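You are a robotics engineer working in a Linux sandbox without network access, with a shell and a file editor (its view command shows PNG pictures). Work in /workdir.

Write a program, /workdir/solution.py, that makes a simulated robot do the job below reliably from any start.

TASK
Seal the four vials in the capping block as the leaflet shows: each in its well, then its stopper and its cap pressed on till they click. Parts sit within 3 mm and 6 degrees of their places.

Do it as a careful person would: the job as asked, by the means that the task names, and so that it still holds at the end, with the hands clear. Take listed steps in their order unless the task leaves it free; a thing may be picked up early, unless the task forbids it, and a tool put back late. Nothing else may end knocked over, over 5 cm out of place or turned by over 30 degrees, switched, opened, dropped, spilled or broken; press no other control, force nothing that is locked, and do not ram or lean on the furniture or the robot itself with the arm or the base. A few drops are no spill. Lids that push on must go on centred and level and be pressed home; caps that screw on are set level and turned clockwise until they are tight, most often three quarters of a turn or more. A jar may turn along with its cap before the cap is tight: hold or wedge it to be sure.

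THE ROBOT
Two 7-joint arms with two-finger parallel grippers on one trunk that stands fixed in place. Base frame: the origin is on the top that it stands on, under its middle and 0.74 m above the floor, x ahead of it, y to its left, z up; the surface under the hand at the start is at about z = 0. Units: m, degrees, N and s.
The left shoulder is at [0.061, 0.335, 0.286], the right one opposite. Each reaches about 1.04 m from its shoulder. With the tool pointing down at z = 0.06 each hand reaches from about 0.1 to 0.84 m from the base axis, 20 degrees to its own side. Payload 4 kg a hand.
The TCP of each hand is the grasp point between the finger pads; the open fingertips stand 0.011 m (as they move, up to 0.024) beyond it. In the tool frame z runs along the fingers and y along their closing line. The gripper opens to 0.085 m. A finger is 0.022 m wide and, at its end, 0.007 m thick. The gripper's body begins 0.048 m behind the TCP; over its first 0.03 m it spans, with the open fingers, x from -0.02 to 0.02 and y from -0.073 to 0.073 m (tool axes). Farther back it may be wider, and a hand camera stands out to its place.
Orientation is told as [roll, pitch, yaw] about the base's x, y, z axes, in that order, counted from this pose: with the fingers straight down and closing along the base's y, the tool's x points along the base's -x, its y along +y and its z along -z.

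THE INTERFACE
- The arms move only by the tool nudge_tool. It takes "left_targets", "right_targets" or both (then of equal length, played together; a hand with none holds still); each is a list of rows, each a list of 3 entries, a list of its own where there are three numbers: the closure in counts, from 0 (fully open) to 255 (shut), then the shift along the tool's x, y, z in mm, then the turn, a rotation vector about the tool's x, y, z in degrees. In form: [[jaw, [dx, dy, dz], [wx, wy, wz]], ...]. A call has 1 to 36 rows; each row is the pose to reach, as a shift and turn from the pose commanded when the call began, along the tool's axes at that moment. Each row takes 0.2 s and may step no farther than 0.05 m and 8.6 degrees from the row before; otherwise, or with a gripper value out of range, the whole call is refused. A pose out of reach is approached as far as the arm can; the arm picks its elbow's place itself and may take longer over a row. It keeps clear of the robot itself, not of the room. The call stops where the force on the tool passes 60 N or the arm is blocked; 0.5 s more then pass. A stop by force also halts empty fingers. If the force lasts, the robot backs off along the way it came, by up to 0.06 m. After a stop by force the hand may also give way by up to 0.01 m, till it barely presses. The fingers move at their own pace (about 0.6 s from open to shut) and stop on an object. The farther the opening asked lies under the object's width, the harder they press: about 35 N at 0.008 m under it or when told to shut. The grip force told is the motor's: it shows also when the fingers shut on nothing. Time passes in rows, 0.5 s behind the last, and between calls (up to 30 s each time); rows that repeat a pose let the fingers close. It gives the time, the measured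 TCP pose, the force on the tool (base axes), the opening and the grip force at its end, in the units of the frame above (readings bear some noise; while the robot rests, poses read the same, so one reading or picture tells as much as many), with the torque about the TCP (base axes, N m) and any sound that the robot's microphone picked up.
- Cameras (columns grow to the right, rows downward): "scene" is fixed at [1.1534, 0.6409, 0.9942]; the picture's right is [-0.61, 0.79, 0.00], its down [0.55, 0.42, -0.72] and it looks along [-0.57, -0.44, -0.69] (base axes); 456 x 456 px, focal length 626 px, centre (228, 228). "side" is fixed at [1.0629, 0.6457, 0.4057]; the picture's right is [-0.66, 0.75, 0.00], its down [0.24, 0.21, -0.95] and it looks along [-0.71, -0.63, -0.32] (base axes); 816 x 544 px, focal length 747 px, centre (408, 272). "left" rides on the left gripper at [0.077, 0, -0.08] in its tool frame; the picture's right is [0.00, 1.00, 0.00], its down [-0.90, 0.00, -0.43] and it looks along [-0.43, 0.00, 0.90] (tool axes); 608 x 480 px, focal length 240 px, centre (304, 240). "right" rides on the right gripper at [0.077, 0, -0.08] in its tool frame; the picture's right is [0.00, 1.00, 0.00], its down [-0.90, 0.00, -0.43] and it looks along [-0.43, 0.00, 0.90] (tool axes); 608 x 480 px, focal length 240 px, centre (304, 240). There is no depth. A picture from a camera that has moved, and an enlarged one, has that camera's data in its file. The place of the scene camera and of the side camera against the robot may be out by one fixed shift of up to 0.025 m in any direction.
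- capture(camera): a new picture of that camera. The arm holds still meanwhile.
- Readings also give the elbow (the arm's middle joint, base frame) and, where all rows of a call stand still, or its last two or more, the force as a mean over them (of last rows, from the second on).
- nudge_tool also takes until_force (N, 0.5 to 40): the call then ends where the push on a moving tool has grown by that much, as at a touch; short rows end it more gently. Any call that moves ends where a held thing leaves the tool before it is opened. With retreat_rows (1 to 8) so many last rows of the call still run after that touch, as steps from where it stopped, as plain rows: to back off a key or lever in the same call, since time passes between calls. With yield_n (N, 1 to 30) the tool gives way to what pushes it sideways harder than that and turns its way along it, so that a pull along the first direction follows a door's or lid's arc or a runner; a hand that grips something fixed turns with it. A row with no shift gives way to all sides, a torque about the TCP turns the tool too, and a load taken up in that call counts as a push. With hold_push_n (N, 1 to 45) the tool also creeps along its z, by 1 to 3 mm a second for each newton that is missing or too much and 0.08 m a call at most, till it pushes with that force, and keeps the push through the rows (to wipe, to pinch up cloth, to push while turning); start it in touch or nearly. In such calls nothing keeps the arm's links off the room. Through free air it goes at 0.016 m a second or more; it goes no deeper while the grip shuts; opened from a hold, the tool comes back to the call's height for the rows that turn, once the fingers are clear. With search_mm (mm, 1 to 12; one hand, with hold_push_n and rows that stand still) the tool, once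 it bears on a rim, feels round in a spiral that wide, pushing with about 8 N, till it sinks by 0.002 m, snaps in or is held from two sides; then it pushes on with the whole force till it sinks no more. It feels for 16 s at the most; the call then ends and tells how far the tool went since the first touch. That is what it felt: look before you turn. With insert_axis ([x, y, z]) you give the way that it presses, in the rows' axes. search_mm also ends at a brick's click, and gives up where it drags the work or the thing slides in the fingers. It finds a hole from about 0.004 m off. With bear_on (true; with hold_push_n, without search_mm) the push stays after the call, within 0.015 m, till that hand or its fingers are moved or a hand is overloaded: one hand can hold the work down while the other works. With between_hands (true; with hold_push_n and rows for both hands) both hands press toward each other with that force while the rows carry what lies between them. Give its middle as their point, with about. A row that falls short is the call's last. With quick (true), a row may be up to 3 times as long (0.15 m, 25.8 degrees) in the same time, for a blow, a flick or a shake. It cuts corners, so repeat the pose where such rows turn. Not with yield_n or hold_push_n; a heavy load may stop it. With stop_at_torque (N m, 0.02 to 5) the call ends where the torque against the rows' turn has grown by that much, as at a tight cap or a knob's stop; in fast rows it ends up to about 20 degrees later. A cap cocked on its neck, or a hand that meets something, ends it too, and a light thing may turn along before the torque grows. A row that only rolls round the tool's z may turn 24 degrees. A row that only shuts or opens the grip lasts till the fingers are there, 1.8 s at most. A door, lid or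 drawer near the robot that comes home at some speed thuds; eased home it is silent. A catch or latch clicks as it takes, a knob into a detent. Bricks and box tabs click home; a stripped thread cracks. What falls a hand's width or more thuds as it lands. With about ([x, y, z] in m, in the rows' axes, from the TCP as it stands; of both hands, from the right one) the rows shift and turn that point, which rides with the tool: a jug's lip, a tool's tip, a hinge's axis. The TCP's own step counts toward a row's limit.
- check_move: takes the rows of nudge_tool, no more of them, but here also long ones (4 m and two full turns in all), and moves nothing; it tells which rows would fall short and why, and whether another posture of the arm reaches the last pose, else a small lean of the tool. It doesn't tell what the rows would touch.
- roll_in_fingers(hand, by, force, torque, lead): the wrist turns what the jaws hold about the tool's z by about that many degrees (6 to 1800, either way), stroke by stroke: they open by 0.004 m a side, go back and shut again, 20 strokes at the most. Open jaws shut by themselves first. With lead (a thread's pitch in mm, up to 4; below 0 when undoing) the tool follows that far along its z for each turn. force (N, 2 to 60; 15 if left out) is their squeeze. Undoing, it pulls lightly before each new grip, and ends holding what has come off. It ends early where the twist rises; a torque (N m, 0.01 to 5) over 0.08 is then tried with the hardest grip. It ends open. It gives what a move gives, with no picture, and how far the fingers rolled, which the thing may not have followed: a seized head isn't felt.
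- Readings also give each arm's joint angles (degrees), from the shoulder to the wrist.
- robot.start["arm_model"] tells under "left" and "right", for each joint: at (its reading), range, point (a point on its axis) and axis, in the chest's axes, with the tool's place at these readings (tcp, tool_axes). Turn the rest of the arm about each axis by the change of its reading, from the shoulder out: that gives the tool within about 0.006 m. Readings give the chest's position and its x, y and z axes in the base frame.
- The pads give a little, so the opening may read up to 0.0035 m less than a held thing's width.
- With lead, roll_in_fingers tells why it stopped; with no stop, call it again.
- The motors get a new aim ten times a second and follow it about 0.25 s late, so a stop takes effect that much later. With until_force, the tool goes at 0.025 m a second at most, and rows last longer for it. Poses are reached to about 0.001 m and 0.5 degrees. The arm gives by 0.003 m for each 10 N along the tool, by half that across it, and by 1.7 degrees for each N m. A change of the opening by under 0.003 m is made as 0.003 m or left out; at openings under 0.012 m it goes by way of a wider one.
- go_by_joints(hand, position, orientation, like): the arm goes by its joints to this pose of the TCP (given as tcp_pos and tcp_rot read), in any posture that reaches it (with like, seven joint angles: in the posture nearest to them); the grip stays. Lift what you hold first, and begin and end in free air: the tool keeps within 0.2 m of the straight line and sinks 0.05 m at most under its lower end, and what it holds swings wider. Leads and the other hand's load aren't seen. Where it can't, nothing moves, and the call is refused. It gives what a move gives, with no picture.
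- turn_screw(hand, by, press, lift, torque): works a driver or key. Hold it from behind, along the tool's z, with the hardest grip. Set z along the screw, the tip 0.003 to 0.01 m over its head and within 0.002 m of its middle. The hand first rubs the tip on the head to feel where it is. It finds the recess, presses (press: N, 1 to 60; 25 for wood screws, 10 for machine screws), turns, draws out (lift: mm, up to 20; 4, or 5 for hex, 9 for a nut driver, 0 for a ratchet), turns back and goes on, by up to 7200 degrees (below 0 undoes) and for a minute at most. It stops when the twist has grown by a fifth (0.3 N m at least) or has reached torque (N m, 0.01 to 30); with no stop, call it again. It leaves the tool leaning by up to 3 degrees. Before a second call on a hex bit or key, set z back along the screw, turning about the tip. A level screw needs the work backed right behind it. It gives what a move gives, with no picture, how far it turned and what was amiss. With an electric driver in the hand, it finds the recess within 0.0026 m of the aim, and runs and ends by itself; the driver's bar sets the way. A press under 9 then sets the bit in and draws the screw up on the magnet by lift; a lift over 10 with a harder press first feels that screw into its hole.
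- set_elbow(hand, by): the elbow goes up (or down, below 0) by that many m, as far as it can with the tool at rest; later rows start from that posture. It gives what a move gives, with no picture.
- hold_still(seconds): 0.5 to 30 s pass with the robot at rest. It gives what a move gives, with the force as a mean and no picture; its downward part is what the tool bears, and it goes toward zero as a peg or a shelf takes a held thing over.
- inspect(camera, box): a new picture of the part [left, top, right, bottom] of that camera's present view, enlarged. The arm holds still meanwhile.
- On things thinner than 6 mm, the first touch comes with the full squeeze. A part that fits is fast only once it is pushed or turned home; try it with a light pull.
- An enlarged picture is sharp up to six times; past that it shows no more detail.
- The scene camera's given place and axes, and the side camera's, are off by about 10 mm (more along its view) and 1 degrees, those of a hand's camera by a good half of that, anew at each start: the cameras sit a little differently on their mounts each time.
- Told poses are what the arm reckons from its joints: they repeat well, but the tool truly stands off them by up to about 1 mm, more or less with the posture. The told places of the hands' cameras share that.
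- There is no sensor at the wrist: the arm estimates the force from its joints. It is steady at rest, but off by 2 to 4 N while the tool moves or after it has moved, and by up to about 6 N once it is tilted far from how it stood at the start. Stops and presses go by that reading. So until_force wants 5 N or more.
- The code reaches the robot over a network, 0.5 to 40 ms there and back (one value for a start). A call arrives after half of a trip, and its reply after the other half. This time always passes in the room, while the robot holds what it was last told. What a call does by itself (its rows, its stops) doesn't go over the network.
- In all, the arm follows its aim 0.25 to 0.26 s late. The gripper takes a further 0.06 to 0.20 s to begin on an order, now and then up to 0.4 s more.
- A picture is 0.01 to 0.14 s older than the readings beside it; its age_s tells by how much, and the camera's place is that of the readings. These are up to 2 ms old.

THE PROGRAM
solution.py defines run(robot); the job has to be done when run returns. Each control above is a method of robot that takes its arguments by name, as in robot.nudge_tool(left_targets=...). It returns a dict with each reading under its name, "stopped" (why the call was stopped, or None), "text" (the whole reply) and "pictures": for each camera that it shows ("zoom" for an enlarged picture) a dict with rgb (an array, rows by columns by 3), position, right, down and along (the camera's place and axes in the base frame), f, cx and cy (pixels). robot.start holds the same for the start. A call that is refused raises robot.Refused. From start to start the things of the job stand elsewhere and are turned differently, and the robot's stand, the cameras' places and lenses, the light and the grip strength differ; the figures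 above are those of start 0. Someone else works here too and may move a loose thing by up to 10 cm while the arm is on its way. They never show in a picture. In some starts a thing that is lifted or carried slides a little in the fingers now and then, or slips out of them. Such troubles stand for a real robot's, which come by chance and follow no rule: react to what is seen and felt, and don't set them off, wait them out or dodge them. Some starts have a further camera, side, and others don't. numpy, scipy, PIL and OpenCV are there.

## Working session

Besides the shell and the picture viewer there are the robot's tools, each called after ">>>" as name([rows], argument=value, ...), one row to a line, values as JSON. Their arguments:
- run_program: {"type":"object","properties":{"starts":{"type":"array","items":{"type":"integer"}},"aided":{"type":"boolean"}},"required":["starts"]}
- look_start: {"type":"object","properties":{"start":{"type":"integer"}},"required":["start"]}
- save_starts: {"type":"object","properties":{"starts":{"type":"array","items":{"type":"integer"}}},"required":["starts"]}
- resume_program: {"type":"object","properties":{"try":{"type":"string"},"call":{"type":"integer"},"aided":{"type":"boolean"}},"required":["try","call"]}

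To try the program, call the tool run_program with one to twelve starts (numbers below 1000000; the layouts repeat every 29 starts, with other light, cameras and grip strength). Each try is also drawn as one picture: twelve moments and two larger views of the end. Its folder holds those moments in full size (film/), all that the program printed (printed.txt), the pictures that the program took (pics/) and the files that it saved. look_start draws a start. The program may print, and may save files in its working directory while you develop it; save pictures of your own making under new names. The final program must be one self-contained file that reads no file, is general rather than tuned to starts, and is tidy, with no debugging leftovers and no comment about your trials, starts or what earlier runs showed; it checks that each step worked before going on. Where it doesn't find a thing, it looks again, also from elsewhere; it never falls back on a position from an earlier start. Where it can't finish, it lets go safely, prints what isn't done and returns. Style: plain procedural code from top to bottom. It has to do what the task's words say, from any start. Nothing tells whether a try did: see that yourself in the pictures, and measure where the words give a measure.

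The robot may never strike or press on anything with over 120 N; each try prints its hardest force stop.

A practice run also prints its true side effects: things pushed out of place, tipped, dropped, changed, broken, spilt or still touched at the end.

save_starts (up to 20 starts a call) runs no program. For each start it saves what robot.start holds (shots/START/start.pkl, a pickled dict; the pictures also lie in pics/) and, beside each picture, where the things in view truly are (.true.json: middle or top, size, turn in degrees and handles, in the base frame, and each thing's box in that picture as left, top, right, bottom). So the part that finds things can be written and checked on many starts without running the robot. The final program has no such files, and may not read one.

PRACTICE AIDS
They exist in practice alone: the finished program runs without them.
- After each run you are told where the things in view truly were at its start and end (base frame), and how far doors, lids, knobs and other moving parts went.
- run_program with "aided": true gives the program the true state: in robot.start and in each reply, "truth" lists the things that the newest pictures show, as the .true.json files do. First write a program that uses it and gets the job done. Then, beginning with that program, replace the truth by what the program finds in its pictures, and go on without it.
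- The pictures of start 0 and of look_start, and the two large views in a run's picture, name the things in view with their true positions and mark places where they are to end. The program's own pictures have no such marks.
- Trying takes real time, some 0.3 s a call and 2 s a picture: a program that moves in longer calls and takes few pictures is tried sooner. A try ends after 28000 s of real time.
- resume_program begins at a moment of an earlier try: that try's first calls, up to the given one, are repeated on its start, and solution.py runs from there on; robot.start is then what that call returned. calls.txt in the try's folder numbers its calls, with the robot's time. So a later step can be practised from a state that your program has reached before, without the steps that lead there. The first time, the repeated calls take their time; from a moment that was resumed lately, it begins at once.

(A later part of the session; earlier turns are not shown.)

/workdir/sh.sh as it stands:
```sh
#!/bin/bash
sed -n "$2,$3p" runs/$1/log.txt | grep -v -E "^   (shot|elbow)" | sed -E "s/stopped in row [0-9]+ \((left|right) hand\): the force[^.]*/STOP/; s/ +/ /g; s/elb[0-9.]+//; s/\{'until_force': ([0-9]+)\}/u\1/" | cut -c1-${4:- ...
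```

>>> run_program(starts=[58,46], aided=true)

```text
start 58: the program ran to its end; ended at 1096 s after 824 calls; force stops 0; side effects: none; picture: runs/027_start58/film.png
truly, at the start (base frame, m): vial capping block middle [0.375, 0.1, 0.013], turned -180.0 degrees; large clear vial middle [0.501, -0.037, 0.044], turned 48.0 degrees; small amber vial middle [0.576, 0.26, 0.035], turned 58.0 degrees; small amber vial middle [0.699, 0.227, 0.035], turned 179.0 degrees; large clear vial middle [0.713, -0.037, 0.044], turned -5.0 degrees; orange vial stopper middle [0.517, 0.18, 0.006], turned 51.0 degrees; blue vial cap middle [0.27, -0.052, 0.007], turned -53.0 degrees; black vial stopper middle [0.134, -0.035, 0.006], turned 95.0 degrees; red vial cap middle [0.27, 0.204, 0.007], turned 113.0 degrees; black vial stopper middle [0.073, 0.067, 0.006], turned -173.0 degrees; red vial cap middle [0.184, 0.105, 0.007], turned 78.0 degrees; orange vial stopper middle [0.012, -0.083, 0.006], turned 58.0 degrees; blue vial cap middle [0.405, 0.196, 0.007], turned -58.0 degrees; vial sealing leaflet middle [0.39, -0.241, 0.133], turned -174.0 degrees; cracked brown pump rotor middle [0.815, -0.07, 0.018], turned -180.0 degrees
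truly, at the end (base frame, m): vial capping block middle [0.375, 0.1, 0.013], turned -180.0 degrees; large clear vial middle [0.477, 0.1, 0.05], turned 62.0 degrees; small amber vial middle [0.341, 0.101, 0.041], turned 22.0 degrees; small amber vial middle [0.409, 0.101, 0.041], turned -164.0 degrees; large clear vial middle [0.273, 0.101, 0.05], turned 34.0 degrees; orange vial stopper middle [0.477, 0.1, 0.092], turned 42.0 degrees; blue vial cap middle [0.273, 0.101, 0.096], turned 179.0 degrees; black vial stopper middle [0.409, 0.101, 0.074], turned -176.0 degrees; red vial cap middle [0.341, 0.101, 0.076], turned 97.0 degrees; black vial stopper middle [0.341, 0.101, 0.074], turned 168.0 degrees; red vial cap middle [0.409, 0.101, 0.076], turned 56.0 degrees; orange vial stopper middle [0.273, 0.101, 0.092], turned 110.0 degrees; blue vial cap middle [0.477, 0.1, 0.094], turned -65.0 degrees
drill amber vial [-0.7 -0.7  0. ]
drill black stopper [-0. -0. -1.]
drill blue cap [-0. -0. -1.]
All four vials are sealed.

start 46: the program ran to its end; ended at 552 s after 436 calls; force stops 0; side effects: none; picture: runs/027_start46/film.png
truly, at the start (base frame, m): vial capping block middle [0.397, 0.083, 0.013], turned -175.0 degrees; large clear vial middle [0.438, 0.254, 0.044], turned 95.0 degrees; small amber vial middle [0.571, -0.014, 0.035], turned 137.0 degrees; small amber vial middle [0.604, 0.172, 0.035], turned -173.0 degrees; large clear vial middle [0.773, 0.018, 0.044], turned -14.0 degrees; orange vial stopper middle [0.379, -0.047, 0.006], turned 118.0 degrees; blue vial cap middle [0.434, 0.183, 0.007], turned -95.0 degrees; black vial stopper middle [0.648, 0.099, 0.006], turned 142.0 degrees; red vial cap middle [0.322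, 0.303, 0.007], turned 55.0 degrees; black vial stopper middle [0.155, 0.15, 0.006], turned -28.0 degrees; red vial cap middle [0.25, -0.018, 0.007], turned -90.0 degrees; orange vial stopper middle [0.453, -0.089, 0.006], turned -160.0 degrees; blue vial cap middle [0.095, 0.023, 0.007], turned -40.0 degrees; vial sealing leaflet middle [0.478, -0.24, 0.133], turned -179.0 degrees
truly, at the end (base frame, m): vial capping block middle [0.397, 0.083, 0.013], turned -175.0 degrees; large clear vial middle [0.499, 0.092, 0.05], turned 80.0 degrees; small amber vial middle [0.431, 0.085, 0.041], turned 161.0 degrees; small amber vial middle [0.363, 0.079, 0.041], turned 166.0 degrees; large clear vial middle [0.293, 0.077, 0.047], turned 71.0 degrees; orange vial stopper middle [0.276, 0.291, 0.006], turned 138.0 degrees; blue vial cap middle [0.434, 0.183, 0.007], turned -95.0 degrees; black vial stopper middle [0.431, 0.085, 0.074], turned 34.0 degrees; red vial cap middle [0.322, 0.303, 0.007], turned 55.0 degrees; black vial stopper middle [0.155, 0.15, 0.006], turned -28.0 degrees; red vial cap middle [0.25, -0.018, 0.007], turned -90.0 degrees; orange vial stopper middle [0.499, 0.092, 0.092], turned -138.0 degrees; blue vial cap middle [0.095, 0.023, 0.007], turned -40.0 degrees
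drill amber vial [-1.   0.3  0. ]
drill black stopper [-0. -0. -1.]
Stopped: the orange stopper did not click
Not done in well 1: cap
Not done in well 2: cap
Not done in well 3: stopper, cap
Not done in well 4: stopper, cap
```

```bash
cd /workdir && python3 an.py 027 | cut -c1-200; n=$(grep -n "PLAN" runs/027_start46/log.txt | tail -1 | cut -d: -f1); ./sh.sh 027_start46 $n $((n+40)) 170
```

```text
runs/027_start46 plans 8 checks 0 stock 4 cpu 67
  176 s34 L111  | NOTE examined amber vial [0.621 0.168] [0.617 0.169] [-0.966  0.26   0.   ] 0.76 False 3
  238 s43 L146  | NOTE examined amber vial [0.617 0.169] [0.618 0.169] [0. 0. 1.] 0.69 True 3
  285 s55 L199 #3 amber vial [ 0.572 -0.013] 1 left 0 67.50 45.00 0.82 [0.431 0. | AGAIN [ 3.06 -3.38] 0.02
  341 s66 L249 #5 clear vial [0.774 0.019] 3 right 24 -150.00 7.50 2.60 [0.295 0 | INHAND right -8.50 0.26 0.11 TRUE [15.6 -0.5  6.9] tilt 103
  344 s67 L253 #5 clear vial [0.774 0.019] 3 right 24 -150.00 7.50 2.60 [0.295 0 | INHAND right -5.00 0.31 0.27 TRUE [15.  -0.2  6.5] tilt 112
  344 s67 L254 #5 clear vial [0.774 0.019] 3 right 24 -150.00 7.50 2.60 [0.295 0 | LOWER right 4.87
  408 s76 L290 #5 clear vial [0.774 0.019] 3 right 24 -150.00 7.50 2.60 [0.295 0 | NOTE examined black stopper [0.651 0.083] [0.652 0.085] [0. 0. 1.] 0.86 False 3
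  473 s85 L325 #5 clear vial [0.774 0.019] 3 right 24 -150.00 7.50 2.60 [0.295 0 | NOTE examined black stopper [0.649 0.068] [0.649 0.068] [0. 0. 1.] 0.67 True 3
  528 s100 L404 #8 orange stopper [ 0.379 -0.047] 3 left 0 37.50 37.50 0.35 [0.29 | TOP clear vial [-0.55  3.31] 0.33
  537 s101 L416 #8 orange stopper [ 0.379 -0.047] 3 left 0 37.50 37.50 0.35 [0.29 | PRESSED left -15.29 0
  541 s101 L419 #8 orange stopper [ 0.379 -0.047] 3 left 0 37.50 37.50 0.35 [0.29 | PRESSED left -16.09 0
  544 s101 L422 #8 orange stopper [ 0.379 -0.047] 3 left 0 37.50 37.50 0.35 [0.29 | PRESSED left -30.00 0
runs/027_start58 plans 19 checks 0 stock 11 cpu 119
  4 s L7  | UNTWISTED left 9.30 [ -4.8   2.2  -4.6  89.1   0.   88.7 120.3]
  161 s25 L94  | NOTE examined amber vial [0.714 0.25 ] [0.704 0.244] [-0.706 -0.708  0.   ] 0.79 False 3
  235 s34 L131  | NOTE examined amber vial [0.706 0.245] [0.702 0.246] [0. 0. 1.] 0.66 True 3
  254 s38 L147 #1 clear vial [ 0.501 -0.036] 3 left 0 165.00 172.50 0.31 [0.477  | INHAND left -2.00 0.31 0.22 TRUE [-0.4  0.7 23.2] tilt 1
  256 s39 L151 #1 clear vial [ 0.501 -0.036] 3 left 0 165.00 172.50 0.31 [0.477  | INHAND left -1.75 0.29 0.23 TRUE [-0.4  1.5 23.8] tilt 0
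  256 s39 L152 #1 clear vial [ 0.501 -0.036] 3 left 0 165.00 172.50 0.31 [0.477  | LOWER left 23.85
  258 s40 L157 #1 clear vial [ 0.501 -0.036] 3 left 0 165.00 172.50 0.31 [0.477  | INHAND left 2.25 0.31 0.29 TRUE [ 0.9  0.6 24.2] tilt 4
  260 s41 L161 #1 clear vial [ 0.501 -0.036] 3 left 0 165.00 172.50 0.31 [0.477  | INHAND left 0.25 0.29 0.29 TRUE [-0.1  1.3 23.1] tilt 0
  260 s41 L162 #1 clear vial [ 0.501 -0.036] 3 left 0 165.00 172.50 0.31 [0.477  | LOWER left 23.05
  265 s42 L168 #1 clear vial [ 0.501 -0.036] 3 left 0 165.00 172.50 0.31 [0.477  | INHAND left -0.75 0.22 0.21 TRUE [ 0.6  1.1 22.8] tilt 0
  265 s42 L169 #1 clear vial [ 0.501 -0.036] 3 left 0 165.00 172.50 0.31 [0.477  | LOWER left 22.85
  272 s43 L175 #2 amber vial [0.706 0.245] 2 left 0 -165.00 172.50 0.73 [0.409 0 | PICK amber vial [0.706 0.245] None
  ... 17 more
 PLAN orange stopper [ 0.379 -0.047] 3 left 0 37.50 37.50 0.35 [0.295 0.074]
 519.9 l n6 -> [ 0.387 -0.041 0.092 37.5 0. ] err [-1.1 0.3 -0.1] F[-0.1, 2.5, -0.1] w0.0467 g0  
 PICK orange stopper [ 0.379 -0.047] [ 0.379 -0.048]
 522.5 l n2 -> [ 0.379 -0.048 0.046 37.5 0. ] err [-0.4 0.3 -0.4] F[-0.4, 1.0, -1.6] w0.0467 g0  
 AGAIN [-0.724 0.08 ] 0.51
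 523.7 l n3 u12 -> [ 0.379 -0.048 0.029 37.5 0. ] err [-0. -0.7 -0.3] F[-2.2, -0.3, -1.7] w0.0467 g0  
 525.2 l n1 -> [ 0.379 -0.048 0.029 37.5 0. ] err [-0.2 -0.4 -0.4] F[-1.8, -0.1, -1.8] w0.0292 g22  
 INHAND left 0.00 0.54 0.52 TRUE [-0. -0.2 0. ] tilt 0
 526.1 l n2 -> [ 0.379 -0.048 0.046 37.5 0. ] err [0.5 0.3 0.1] F[-1.9, 0.5, -1.8] w0.0292 g22  
 528.1 l n7 -> [ 0.303 0.08 0.174 37.5 0. ] err [0.4 0.6 1.2] F[-1.2, 1.6, 0.1] w0.0292 g21  
 RINGS [0.738 0.369] 0.50 148 0.71
 TOP clear vial [-0.55 3.31] 0.33
 INHAND left -1.25 0.54 0.46 TRUE [ 0.5 -0. 0.1] tilt 1
 529.1 l n2 -> [ 0.295 0.074 0.131 37.5 0. ] err [ 0.3 -0.2 -0.1] F[-1.5, 1.0, 0.1] w0.0292 g21  
 530.6 l n5 u7 -> [ 0.295 0.074 0.115 37.5 0. ] err [ 0. 0. -0.1] F[1.5, -0.2, -0.4] w0.0292 g21  
 INHAND left -0.50 0.54 0.52 TRUE [-0.5 -0.3 -0.6] tilt 0
 LOWER left -1.60
 531.6 l n1 -> [ 0.295 0.074 0.115 37.5 0. ] err [ 0. 0. -0.1] F[1.5, -0.3, -0.3] w0.0411 g0  
 532.7 l n3 -> [ 0.295 0.074 0.174 37.5 0. ] err [-0.1 -0.3 0. ] F[-0.5, 2.1, -1.5] w0.0411 g0  
 533.9 l n1 -> [ 0.295 0.074 0.174 37.5 0. ] err [ 0. -0.3 -0.2] F[-0.3, 2.3, -1.7] w0.0000 g15  
 534.8 l n2 -> [ 0.295 0.074 0.128 37.5 0. ] err [-0.2 0.4 0.2] F[0.5, 2.1, 0.4] w0.0000 g15  
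 537.8 l n12 u26 -> [ 0.295 0.074 0.093 37.5 0. ] err [ 0.7 -0.7 14.7] F[-0.8, 1.4, 3.3] w0.0000 g18  STOP
 PRESSED left -15.29 0
 538.5 l n1 -> [ 0.295 0.074 0.128 37.5 0. ] err [-0.5 0.9 0. ] F[-0.3, 0.3, -0.5] w0.0000 g15  
 541.5 l n12 u34 -> [ 0.295 0.074 0.093 37.5 0. ] err [ 0.7 -2.1 13.9] F[-2.3, 2.1, 31.3] w0.0000 g18  
 PRESSED left -16.09 0
 542.2 l n1 -> [ 0.295 0.074 0.128 37.5 0. ] err [ -1.6 3. -14.8] F[-0.5, 0.9, -1.1] w0.0000 g16  
 544.1 l n7 u40 -> [ 0.295 0.074 0.093 37.5 0. ] err [ 0.3 -1.1 3.3] F[-3.3, 0.6, 7.1] w0.0000 g18  
 PRESSED left -30.00 0
 545.6 l n5 -> [ 0.295 0.074 0.174 37.5 0. ] err [0.5 0.1 0.9] F[0.5, -1.0, -3.3] w0.0000 g16  
 548.8 l n13 -> [ 0.43 0.344 0.309 135.473 0. ] err [ 1.6 0.1 -0.1] F[-1.8, 3.2, -1.0] w0.0000 g15  
 551.8 l n12 -> [ 0.317 0.636 0.44 230. 0. ] err [ 0.8 -0.3 -0.2] F[0.2, 1.0, -0.9] w0.0000 g15  
cpu 67
```

```bash
cd /workdir && ls && wc -l src/*.py && cat build.sh && cat src/a_head.py
```

```text
an.py
build.sh
camvar.py
cands.pkl
dev.py
ds.py
exp1.py
geo0.py
kin0.py
lay.py
lg.sh
lib0.py
m1.py
mont.py
mounts.pkl
mounts7.pkl
mrun.py
p1.py
p10.py
p11.py
p12.py
p2.py
p3.py
p4.py
p5.py
p6.py
p7.py
p8.py
p9.py
pics
pm.py
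pv.py
runs
sh.sh
shots
sol_aided_old.py
solution.py
src
src_ctx4
start0
summ.py
t1.py
t10.py
t11.py
t12.py
t13.py
t2.py
t3.py
t4.py
t5.py
t6.py
t7.py
t8.py
t9.py
v
   39 src/a2.py
   60 src/a_head.py
  499 src/b_plan.py
  167 src/c_move.py
   81 src/d2.py
  241 src/d_see.py
  460 src/e_job.py
   43 src/y_log.py
  140 src/z_aided.py
   49 src/z_data.py
   34 src/z_drill.py
   31 src/z_margin.py
   10 src/z_wall.py
 1854 total
#!/bin/bash
cd /workdir
cat src/a_head.py src/a2.py src/b_plan.py src/c_move.py src/d_see.py src/d2.py src/e_job.py > v/full.py
if [ "$1" = final ]; then grep -v -E "^\s*log\(" v/full.py > solution.py; else cat v/full.py src/y_log.py > solution.py; fi
python3 -c "import ast;ast.parse(open('solution.py').read())" && wc -l solution.py
"""Seal four vials in the capping block: first the vials, then the stoppers, then the caps."""
import itertools

import cv2
import numpy as np
from scipy import ndimage
from scipy.optimize import least_squares, minimize
from scipy.spatial import ConvexHull
from scipy.spatial.transform import Rotation

# ---------------------------------------------------------------- the job (metres, degrees, newtons)

# hold: the height at which a part is gripped; profile: its outline as (radius, z), from the foot up.
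PARTS = {
    'clear vial': dict(role='vial', ring='blue', radius=0.0245, height=0.088, hold=0.060,
                       profile=((0.0245, 0), (0.0245, 0.066), (0.014, 0.077), (0.016, 0.088))),
    'amber vial': dict(role='vial', ring='red', radius=0.0210, height=0.070, hold=0.052,
                       profile=((0.021, 0), (0.021, 0.048), (0.012, 0.059), (0.0138, 0.070))),
    'orange stopper': dict(role='stopper', ring='blue', radius=0.0155, height=0.012, hold=0.0060,
                           profile=((0.0105, 0), (0.0105, 0.008), (0.0153, 0.008), (0.0153, 0.012))),
    'black stopper': dict(role='stopper', ring='red', radius=0.0135, height=0.012, hold=0.0060,
                          profile=((0.0088, 0), (0.0088, 0.008), (0.0133, 0.008), (0.0133, 0.012))),
    'blue cap': dict(role='cap', ring='blue', radius=0.0180, height=0.014, hold=0.0035,
                     profile=((0.0175, 0), (0.0175, 0.014))),
    'red cap': dict(role='cap', ring='red', radius=0.0160, height=0.014, hold=0.0035,
                    profile=((0.0154, 0), (0.0154, 0.014))),
}
ROLES = ('vial', 'stopper', 'cap')
WELLS = ((-0.102, 'blue'), (-0.034, 'red'), (0.034, 'red'), (0.102, 'blue'))
RINGS = {'blue': (0.0272, 0.0312), 'red': (0.0237, 0.0277)}
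MOUTH_Z = {'blue': 0.094, 'red': 0.076}
BLOCK_HALF = np.array([0.14, 0.038])
BLOCK_TOP, WELL_FLOOR = 0.026, 0.006

# ---------------------------------------------------------------- the robot

HANDS = ('left', 'right')
SIDE = {'left': -1, 'right': 1}
BASE = {'left': np.array([0.06, 0.33]), 'right': np.array([0.06, -0.33])}
SHOULDER_Z, UPPER_ARM, FOREARM, WRIST_TO_TCP = 0.2858, 0.4208, 0.3143, 0.3095
JOINT_LOW = np.array([-165, -6, 14, -80, -100, -166])
JOINT_HIGH = np.array([165, 110, 142, 80, 110, 166])
TOOL_DOWN = np.diag([-1.0, 1.0, -1.0])
UP = np.array([0.0, 0.0, 1.0])
HIGH_Z = 0.35
YAWS = np.arange(-180, 180, 7.5)
TILTS = (0, 12, -12, 24, -24, 33, -33)
CAMERA_PLACE = np.array([0.077, 0.0, -0.080])
LOOK_OFFSET = np.array([0.010, 0.0, 0.080])
MOUNT_PLAY = np.array([0.007, 0.007, 0.012, 0.012, 0.012, 0.012, 0.006])

FIRST_STOP = (22, 0.31)
OTHER_STOPS = ((-45, 0.33), (-100, 0.30), (62, 0.30), (-150, 0.30), (20, 0.55))

state = {}


class Stuck(Exception):
    """The job cannot go on."""
```

```bash
cd /workdir && cat src/e_job.py
```

```text
# ---------------------------------------------------------------- finding things

def missing_kinds():
    """The kinds of which fewer parts are known on the bench than the wells still need."""
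    kinds = []
    for kind, part in PARTS.items():
        needed = sum(ring == part['ring'] and done <= stage_of(kind) for (_, ring), done in zip(WELLS, state['done']))
        known = sum(thing['kind'] == kind for thing in state['parts'] + [*filter(None, state['load'].values())])
        kinds += [kind] * (needed - known)
    return kinds


def extend_work_area(places):
    state['ground'] += places
    state['area'] = ConvexHull(state['ground']).equations


def add_part(kind, at, up=UP):
    """Enter a part on the bench, with the radius and the height of a post that encloses it."""
    radius, height = PARTS[kind]['radius'], PARTS[kind]['height']
    size = (radius, height) if abs(up[2]) > 0.99 else (np.hypot(radius, height / 2), 2 * radius)
    state['parts'].append(dict(kind=kind, at=at, up=up, size=size, cost=None))
    return state['parts'][-1]


def remove_part(part):
    state['parts'] = [p for p in state['parts'] if p is not part]


def vacant(at):
    """Whether a place on the bench is taken by nothing that is known."""
    return gap_to_block(np.r_[at, 0]) > 0.008 and all(np.hypot(*(at - p['at'])) > 0.025 for p in state['parts'])


def take_stock(sightings, views):
    """Enter the block and the missing parts where several views agree on them. Tells whether all is known."""
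    groups = [g for g in gather(sightings, 0.008) if len(g['seen']) > 1]
    block, wells = block_among(groups)
    if len(wells) > 2:
        if state['block'] is not None:
            block[2] = state['block'][2] + wrap(2 * (block[2] - state['block'][2])) / 2
        state.update(block=block, block_found=True)
        extend_work_area([block[:2] + turn_z(block[2])[:2, :2] @ (BLOCK_HALF * corner)
                          for corner in itertools.product((-1, 1), repeat=2)])
    if not state['block_found']:
        return False
    for group in groups:
        if group['kind'] in missing_kinds() and vacant(group['at']) and convincing(group, views):
            extend_work_area([add_part(group['kind'], group['at'])['at']])
    log('stock', state['block'], [(p['kind'], p['at']) for p in state['parts']], missing_kinds())
    return not missing_kinds()


def turned_views(robot, hand, swing, out):
    """Views from one place high over the bench, with the hand turned all the way round."""
    sense = 1 if to_polar(hand, state['pose'][hand])[3] > 0 else -1
    for turn in sense * np.arange(150, -151, -60):
        if travel(robot, hand, from_polar(hand, [swing, out, HIGH_Z, turn, 0]), None if state['load'][hand] else 0):
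            yield snapshot(robot, hand)


def close_views(robot, hand, point):
    """Views of a point from close by, each from another side."""
    eyes = []
    for pose in vantages(hand, point):
        eye = pose[:3] + axes_of(pose) @ CAMERA_PLACE
        if all(np.linalg.norm(eye - before) > 0.09 for before in eyes):
            eyes.append(eye)
            if travel(robot, hand, pose, 0):
                yield snapshot(robot, hand)


def lookouts(stops, near):
    """The stops of both hands as (hand, swing, distance), the nearest to a place first."""
    found = [(hand, swing * SIDE[hand], out) for hand in HANDS for swing, out in stops]
    return sorted(found, key=lambda s: np.hypot(*(from_polar(s[0], [*s[1:], 0, 0, 0])[:2] - near)))


def survey(robot):
    """Find the block and the twelve parts, and learn from the same views how the cameras sit."""
    swing, out = FIRST_STOP
    for hand in HANDS:
        rise(robot, hand, HIGH_Z)
    for hand in 2 * sorted(HANDS, key=lambda h: -SIDE[h] * state['pose'][h][1]):
        untwist(robot, hand)
        turn = 150 if to_polar(hand, state['pose'][hand])[3] > 0 else -150
        travel(robot, hand, from_polar(hand, [swing * SIDE[hand], out, HIGH_Z, turn, 0]), 0)
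    state['overview'] = [view for hand in HANDS for view in turned_views(robot, hand, swing * SIDE[hand], out)]
    sightings = [s for view in state['overview'] for s in spot(view, LOOKS)]
    calibrate(HANDS, sightings, (0.035, 0.015, 0.008))
    centre = np.median([g['at'] for g in gather(sightings, 0.008) if len(g['seen']) > 1] or [[0.3, 0]], 0)
    stops = lookouts(OTHER_STOPS, centre)
    while not take_stock(sightings, state['overview']):
        if not stops:
            raise Stuck('not found: ' + ', '.join(missing_kinds() if state['block_found'] else ['the block']))
        hand, swing, out = stops.pop(0)
        take_turn(robot, hand)
        views = list(turned_views(robot, hand, swing, out))
        state['overview'] += views
        sightings += [s for view in views for s in spot(view, LOOKS)]
        calibrate(HANDS, sightings, (0.025, 0.012, 0.008))
        state.update(parts=[], ground=[np.zeros(2)], block=None, block_found=False)
    for hand in sorted(HANDS, key=lambda h: -np.hypot(*(BASE[h] - state['block'][:2]))):
        tune_camera(robot, hand, sightings)


def tune_camera(robot, hand, sightings):
    """Refine a camera's mount from four close views of the block, each with the hand turned another way."""
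    take_turn(robot, hand)
    sense = 1 if to_polar(hand, state['pose'][hand])[3] > 0 else -1
    places = [well_place(index) for index in range(4)] + [p['at'] for p in state['parts']]
    close = []
    for index, turn in enumerate(sense * np.array([135, 45, -45, -135])):
        polar = [[*to_polar(hand, np.r_[at, 0, 0, 0])[:2], z, turn + more, 0]
                 for at in places for z in (0.16, 0.21) for more in (-20, 0, 20)]
        poses = from_polar(hand, polar)
        cost = (risk(*survey_poses(hand, poses, 0), least=0.02) + 5 * poses[:, 2]
                + 8 * np.linalg.norm(poses[:, :2] - well_place((1, 0, 3, 2)[index]), axis=1))
        if np.isfinite(cost.min()) and travel(robot, hand, poses[cost.argmin()], 0):
            close += spot(snapshot(robot, hand), LOOKS)
    if close:
        calibrate((hand,), sightings + close, (0.012, 0.005))
    log('mount', hand, len(close), state['mount'][hand])


def examine(robot, kind, near, seen_standing):
    """Look at a place from several sides, and enter a part of a kind if one rests there. Tells whether one does."""
    point, unknown = np.r_[near, 0.01], dict(at=near, size=(0.05, PARTS[kind]['height']))
    state['parts'].append(unknown)
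    hand = min(HANDS, key=lambda h: (len(vantages(h, point)) < 20, h != state['active']))
    take_turn(robot, hand)
    views = list(itertools.islice(close_views(robot, hand, point), 3))
    remove_part(unknown)
    at, up, fit = fit_pose(views, kind, near) if views else (near, UP, 0)
    log('note', 'examined', kind, near, at, up, fit, seen_standing, len(views))
    if fit < 0.68:
        at, up = near, UP
    if not (vacant(at) and (seen_standing or fit >= 0.68)):
        return False
    if stage_of(kind) and up[2] > 0.5 and any(hollowness(view, kind, at) > 0.1 for view in views):
        up = -UP
    extend_work_area([add_part(kind, at, up)['at']])
    return True


def search(robot, hand, near, dropped=False):
    """Look again for the block or a part that has gone from a place: first from above it, then from elsewhere.

    A part that was dropped, or is not seen standing, is examined closely, as it may have fallen over."""
    swing, out = to_polar(hand, np.r_[near, 0, 0, 0])[:2]
    stops = [(hand, swing, np.clip(out, 0.3, 0.55)), *lookouts((FIRST_STOP, *OTHER_STOPS), near)]
    kinds = missing_kinds() if state['block_found'] else RING_KINDS
    sightings, views, examined = [], [], []
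    for looker, swing, out in [stop for stop in stops if not state['load'][other(stop[0])]][:7]:
        take_turn(robot, looker)
        for view in turned_views(robot, looker, swing, out):
            views.append(view)
            sightings += spot(view, kinds)
            if not dropped and take_stock(sightings, views):
                return
        if not state['block_found']:
            continue
        patches = gather([s for view in views for s in blotches(view, kinds[0])], 0.025)
        patches.sort(key=lambda g: np.hypot(*(g['at'] - near)) + 0.5 / len(g['seen']))
        leads = [(g['at'], True) for g in gather(sightings, 0.008) if convincing(g, views)]
        leads += [(g['at'], False) for g in patches if len(g['seen']) > 1 and np.hypot(*(g['at'] - near)) < 0.45
                  and all(np.hypot(*(g['at'] - before)) > 0.02 for before in examined)]
        for at, seen_standing in [lead for lead in leads if vacant(lead[0])][:4]:
            examined.append(at)
            if examine(robot, kinds[0], at, seen_standing):
                return
    raise Stuck('not found again: the %s' % (kinds[0] if state['block_found'] else 'block'))


def sight_part(view, part):
    """Correct the place of a part by a close view. Tells whether the part is still there."""
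    for group in gather(spot(view, [part['kind']]), 0.005):
        if np.hypot(*(group['at'] - part['at'])) < 0.008:
            log('pick', part['kind'], part['at'], group['at'])
            part['at'] = group['at']
            return True
    log('pick', part['kind'], part['at'], None)
    return False


# ---------------------------------------------------------------- taking and placing

def holds(hand):
    load = state['load'][hand]
    return load is not None and abs(width(hand) - load['span']) < 0.004


def pick(robot, plan):
    """From the look pose, take the part and lift it. Tells whether the fingers closed on it."""
    hand, part, kind = plan['hand'], plan['part'], plan['part']['kind']
    height = PARTS[kind]['height']
    if not hidden_from(state['pose'][hand], np.r_[part['at'], height]) and not sight_part(snapshot(robot, hand), part):
        return False
    _, above, down = stations(kind, part['at'], 0, height, plan['take'], plan['tilt'])
    shift_to(robot, hand, above)
    if not hidden_from(above, np.r_[part['at'], height]):
        at, fit = pinpoint(snapshot(robot, hand), kind, part['at'], 0.003)
        log('again', (at - part['at']) * 1000, fit)
        if fit < 0.3 or np.hypot(*(at - part['at'])) > 0.0025:
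            return False
    shift_to(robot, hand, down, 0.006, until_force=12)
    if miss(hand, down)[0] < 0.003:
        set_fingers(robot, hand, open_for(kind, -0.004))
        state['load'][hand] = load_at(kind, np.r_[part['at'], 0], UP, *tool(hand))
    if not holds(hand):
        let_go(robot, hand, kind, above[2])
        return False
    if not hidden_from(down, np.r_[part['at'], height]):
        sense_slide(snapshot(robot, hand))
    shift_to(robot, hand, above, 0.012)
    return True


def let_go(robot, hand, kind, height):
    """Open the fingers and rise straight to a height."""
    state['load'][hand] = None
    set_fingers(robot, hand, max(open_for(kind, 0.005), width(hand)))
    rise(robot, hand, height, 0.02)


def lower(robot, hand, at, seat):
    """Lower the held part till it bears. Tells how far its foot then is above the seat's floor."""
    load, (yaw, tilt) = state['load'][hand], state['pose'][hand][3:]
    shift_to(robot, hand, pose_with(np.r_[at, seat[1] + 0.008], load['foot'], yaw, tilt))
    for _ in range(3):
        if not holds(hand):
            return np.inf
        free = shift_to(robot, hand, pose_with(np.r_[at, seat[0] - 0.0015], load['foot'], yaw, tilt), 0.004,
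                        until_force=7)
        if holds(hand) and (free or foot_height(hand) - seat[0] > 0.002):
            sense_slide(snapshot(robot, hand))
        log('lower', hand, (foot_height(hand) - seat[0]) * 1000)
        if not free or foot_height(hand) - seat[0] < 0.001:
            break
    return foot_height(hand) - seat[0]


def foot_height(hand):
    place, axes = tool(hand)
    return (place + axes @ state['load'][hand]['foot'])[2]


def carry(robot, plan, at, seat):
    """Bring the held part to the look pose over a place, at the planned yaw or else another."""
    hand, kind = plan['hand'], plan['part']['kind']
    ways = approaches(hand, kind, at, *seat, plan['tilt'], 0.005)
    planned = [yaw for _, yaw in ways if abs(wrap(yaw - plan['put'])) < 1]
    for yaw in planned + [yaw for _, yaw in ways[::3][:5]]:
        look, above, down = stations(kind, at, *seat, yaw, plan['tilt'])
        if not holds(hand) or travel(robot, hand, look, None, (above, down)):
            return holds(hand)
    return False


def set_on_bench(robot, plan, at):
    """Set the held part down on the bench. Tells whether it stands there."""
    hand, kind = plan['hand'], plan['part']['kind']
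    if not carry(robot, plan, at, (0, PARTS[kind]['height'])):
        return False
    look = state['pose'][hand]
    lower(robot, hand, at, (0, 0.01))
    if not holds(hand):
        return False
    let_go(robot, hand, kind, look[2])
    add_part(kind, at)
    return True


def set_in_well(robot, plan):
    """Set the held part in its place in a well and let go of it. Tells whether it sits there."""
    hand, well, kind = plan['hand'], plan['well'], plan['part']['kind']
    tries, play = (1, 0.0035) if stage_of(kind) else (2, 0.008)
    for _ in range(4):
        if not tries or not carry(robot, plan, well_place(well), plan['seat']):
            return False
        look, view = state['pose'][hand], snapshot(robot, hand)
        at = find_well(view, well)
        if at is None:
            state['block_found'] = False
            search(robot, hand, state['block'][:2])
            continue
        state['block'][:2] += at - well_place(well)
        top = find_top(view, kind_for(well, stage_of(kind) - 1), at) if stage_of(kind) else None
        plan['target'], state['clicks'], tries = at if top is None else top, 0, tries - 1
        sense_slide(view)
        height = lower(robot, hand, plan['target'], plan['seat'])
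        slipped = not holds(hand)
        if slipped or height < play:
            let_go(robot, hand, kind, look[2])
            return not slipped or find_top(snapshot(robot, hand), kind, plan['target']) is not None
        shift_to(robot, hand, look, 0.02)
    return False


def press(robot, plan):
    """Press a stopper or a cap home with the shut fingertips. Tells whether it clicked."""
    hand, kind = plan['hand'], plan['part']['kind']
    look, top = state['pose'][hand], plan['seat'][0] + PARTS[kind]['height']
    tip = np.array([-0.011 * np.sign(plan['tilt']), 0, fingertip(0)])
    touch = pose_with(np.r_[plan['target'], top], tip, *look[3:])
    set_fingers(robot, hand, 0)
    for force in (26, 34, 40):
        shift_to(robot, hand, raised(touch, 0.005))
        shift_to(robot, hand, raised(touch, -0.03), 0.003, until_force=force)
        log('pressed', hand, (state['pose'][hand][2] - touch[2]) * 1000, state['clicks'])
        if state['clicks']:
            break
    shift_to(robot, hand, look, 0.02)
    return state['clicks'] > 0


# ---------------------------------------------------------------- standing up what has fallen

def turn_over(robot, hand, load, take, put):
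    """From above a fallen part, take it and set it down in another pose; if that cannot be reached, where it was."""
    kind = load['kind']
    shift_to(robot, hand, take, 0.008, until_force=12)
    if miss(hand, take)[0] < 0.004:
        set_fingers(robot, hand, open_for(kind, -0.009))
    if 0.55 < width(hand) / load['span'] < 1.1:
        state['load'][hand] = dict(load, span=width(hand))
        shift_to(robot, hand, raised(take, 0.07), 0.012)
    for down in (put, take):
        if holds(hand) and travel(robot, hand, raised(down, 0.07), None, (down,)):
            shift_to(robot, hand, raised(down, 0.02), 0.02)
            shift_to(robot, hand, raised(down, -0.004), 0.004, until_force=7)
            break
    else:
        if holds(hand):
            raise Stuck('no way to set the %s down' % kind)
    let_go(robot, hand, kind, state['pose'][hand][2] + 0.07)


def stand_up(robot, fallen):
    """Bring a fallen part a step nearer to standing upright, and see how it rests then."""
    kind, part = fallen['kind'], PARTS[fallen['kind']]
    spots = [fallen['at'], *free_spots(part['radius'] + 0.01)]
    ways = sorted((way for at in spots for way in tumbles(fallen, at)), key=lambda way: way[0])
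    log('tumbles', kind, fallen['at'], fallen['up'], len(spots), [way[0] for way in ways[:3]])
    foot = np.r_[fallen['at'], middle_height(kind, lean_of(fallen))] - fallen['up'] * part['height'] / 2
    for _, hand, take, put in ways[:40]:
        load = load_at(kind, foot, fallen['up'], take[:3], axes_of(take))
        if not routes(hand, raised(take, 0.07), raised(put, 0.07), load['span'], load, parking(other(hand))):
            continue
        take_turn(robot, hand)
        if travel(robot, hand, raised(take, 0.07), open_for(kind, 0.01), (take,)):
            log('tumble', hand, take, put)
            remove_part(fallen)
            turn_over(robot, hand, load, take, put)
            search(robot, hand, state['pose'][hand][:2], dropped=True)
            # On its rim a cap looks alike either way round, but the hand knows how it was left.
            found = state['parts'][-1]
            if stage_of(kind) and abs(found['up'][2]) < 0.5 and found['up'] @ axes_of(put) @ load['up'] < 0:
                found['up'] = -found['up']
            return
    raise Stuck('no way to stand the fallen %s up' % kind)


# ---------------------------------------------------------------- the job

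def perform(robot, plan):
    """Carry out one transfer. Tells whether it got as far as the part, so that the plans have to be made anew."""
    hand, part, well, kind = plan['hand'], plan['part'], plan['well'], plan['part']['kind']
    take, put, ways = carries(plan)
    if not ways:
        return False
    log('plan', kind, part['at'], well, hand, plan['tilt'], plan['take'], plan['put'], plan['cost'], plan['target'])
    take_turn(robot, hand)
    top, there = np.r_[part['at'], PARTS[kind]['height']], True
    if hidden_from(take[0], top):
        there = any(sight_part(view, part) for view in itertools.islice(close_views(robot, hand, top), 2))
    if there and not (travel(robot, hand, take[0], open_for(kind, 0.008), take[1:])
                      and any(controller_accepts(robot, hand, np.array([take[0], *way, *put])) for way in ways[:3])):
        return False
    state['failures'].append((part['at'], (hand, plan['tilt'])))
    remove_part(part)
    if not (there and pick(robot, plan)):
        search(robot, hand, part['at'])
    elif not (set_on_bench(robot, plan, plan['target']) if well is None else set_in_well(robot, plan)):
        put_back(robot, plan)
    elif well is not None:
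        if stage_of(kind) and not press(robot, plan):
            raise Stuck('the %s did not click' % kind)
        state['done'][well] += 1
    return True


def put_back(robot, plan):
    """After a transfer that went wrong, set the part back on the bench, or find it if it has slipped out."""
    hand, part = plan['hand'], plan['part']
    if set_on_bench(robot, dict(plan, put=plan['take']), part['at']):
        return
    if holds(hand):
        raise Stuck('no way to set the %s down' % part['kind'])
    place = tool(hand)[0]
    let_go(robot, hand, part['kind'], place[2] + 0.03)
    search(robot, hand, place[:2], dropped=True)


def plans():
    """All that could be done next, the most pressing first: awkward parts are moved while there is room."""
    for part in state['parts']:
        if part['cost'] is None:
            part['cost'] = cost_in_its_turn(part, part['at'])
        if part['cost'] > 4.5:
            yield from [t for t in relays(part) if t['cost'] < part['cost']][:8]
    due = [part for part in state['parts'] if stage_of(part['kind']) == min(state['done'])]
    yield from sorted((t for part in due for t in deliveries(part)), key=lambda t: t['cost'])[:40]
    yield from sorted((t for part in due for t in relays(part)), key=lambda t: t['cost'])[:40]


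def withdraw(robot):
    """Set down whatever is still held, and take both hands clear."""
    for hand in HANDS:
        if holds(hand):
            start = state['pose'][hand]
            shift_to(robot, hand, raised(start, -start[2]), 0.005, until_force=7)
            let_go(robot, hand, state['load'][hand]['kind'], start[2])
        state['load'][hand] = None
    for hand in sorted(HANDS, key=lambda h: h != state['active']):
        if miss(hand, parking(hand))[0] > 0.02 and not travel(robot, hand, parking(hand)):
            rise(robot, hand, 0.2)


def seal_vials(robot):
    survey(robot)
    for _ in range(40):
        if min(state['done']) == len(ROLES):
            return
        fallen = [part for part in state['parts'] if lean_of(part) > 10]
        if fallen:
            stand_up(robot, fallen[0])
        elif not any(perform(robot, plan) for plan in plans()):
            raise Stuck('no way to bring a %s to its well' % ROLES[min(state['done'])])


def run(robot):
    state.update(reading=robot.start, aim={}, pose={}, active=None, clicks=0, opening=dict.fromkeys(HANDS, 0.085),
                 load=dict.fromkeys(HANDS), mount=dict.fromkeys(HANDS, np.zeros(7)),
                 block=None, block_found=False, parts=[], done=[0] * 4, ground=[np.zeros(2)],
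                 failures=[], bumps=[])
    for hand in HANDS:
        adopt_measured_pose(hand)
    for step in (seal_vials, withdraw):
        try:
            step(robot)
        except (Stuck, robot.Refused) as trouble:
            print('Stopped:', trouble)
    for number, done in enumerate(state['done'], 1):
        if done < len(ROLES):
            print('Not done in well %d: %s' % (number, ', '.join(ROLES[done:])))
    if min(state['done']) == len(ROLES):
        print('All four vials are sealed.')
```

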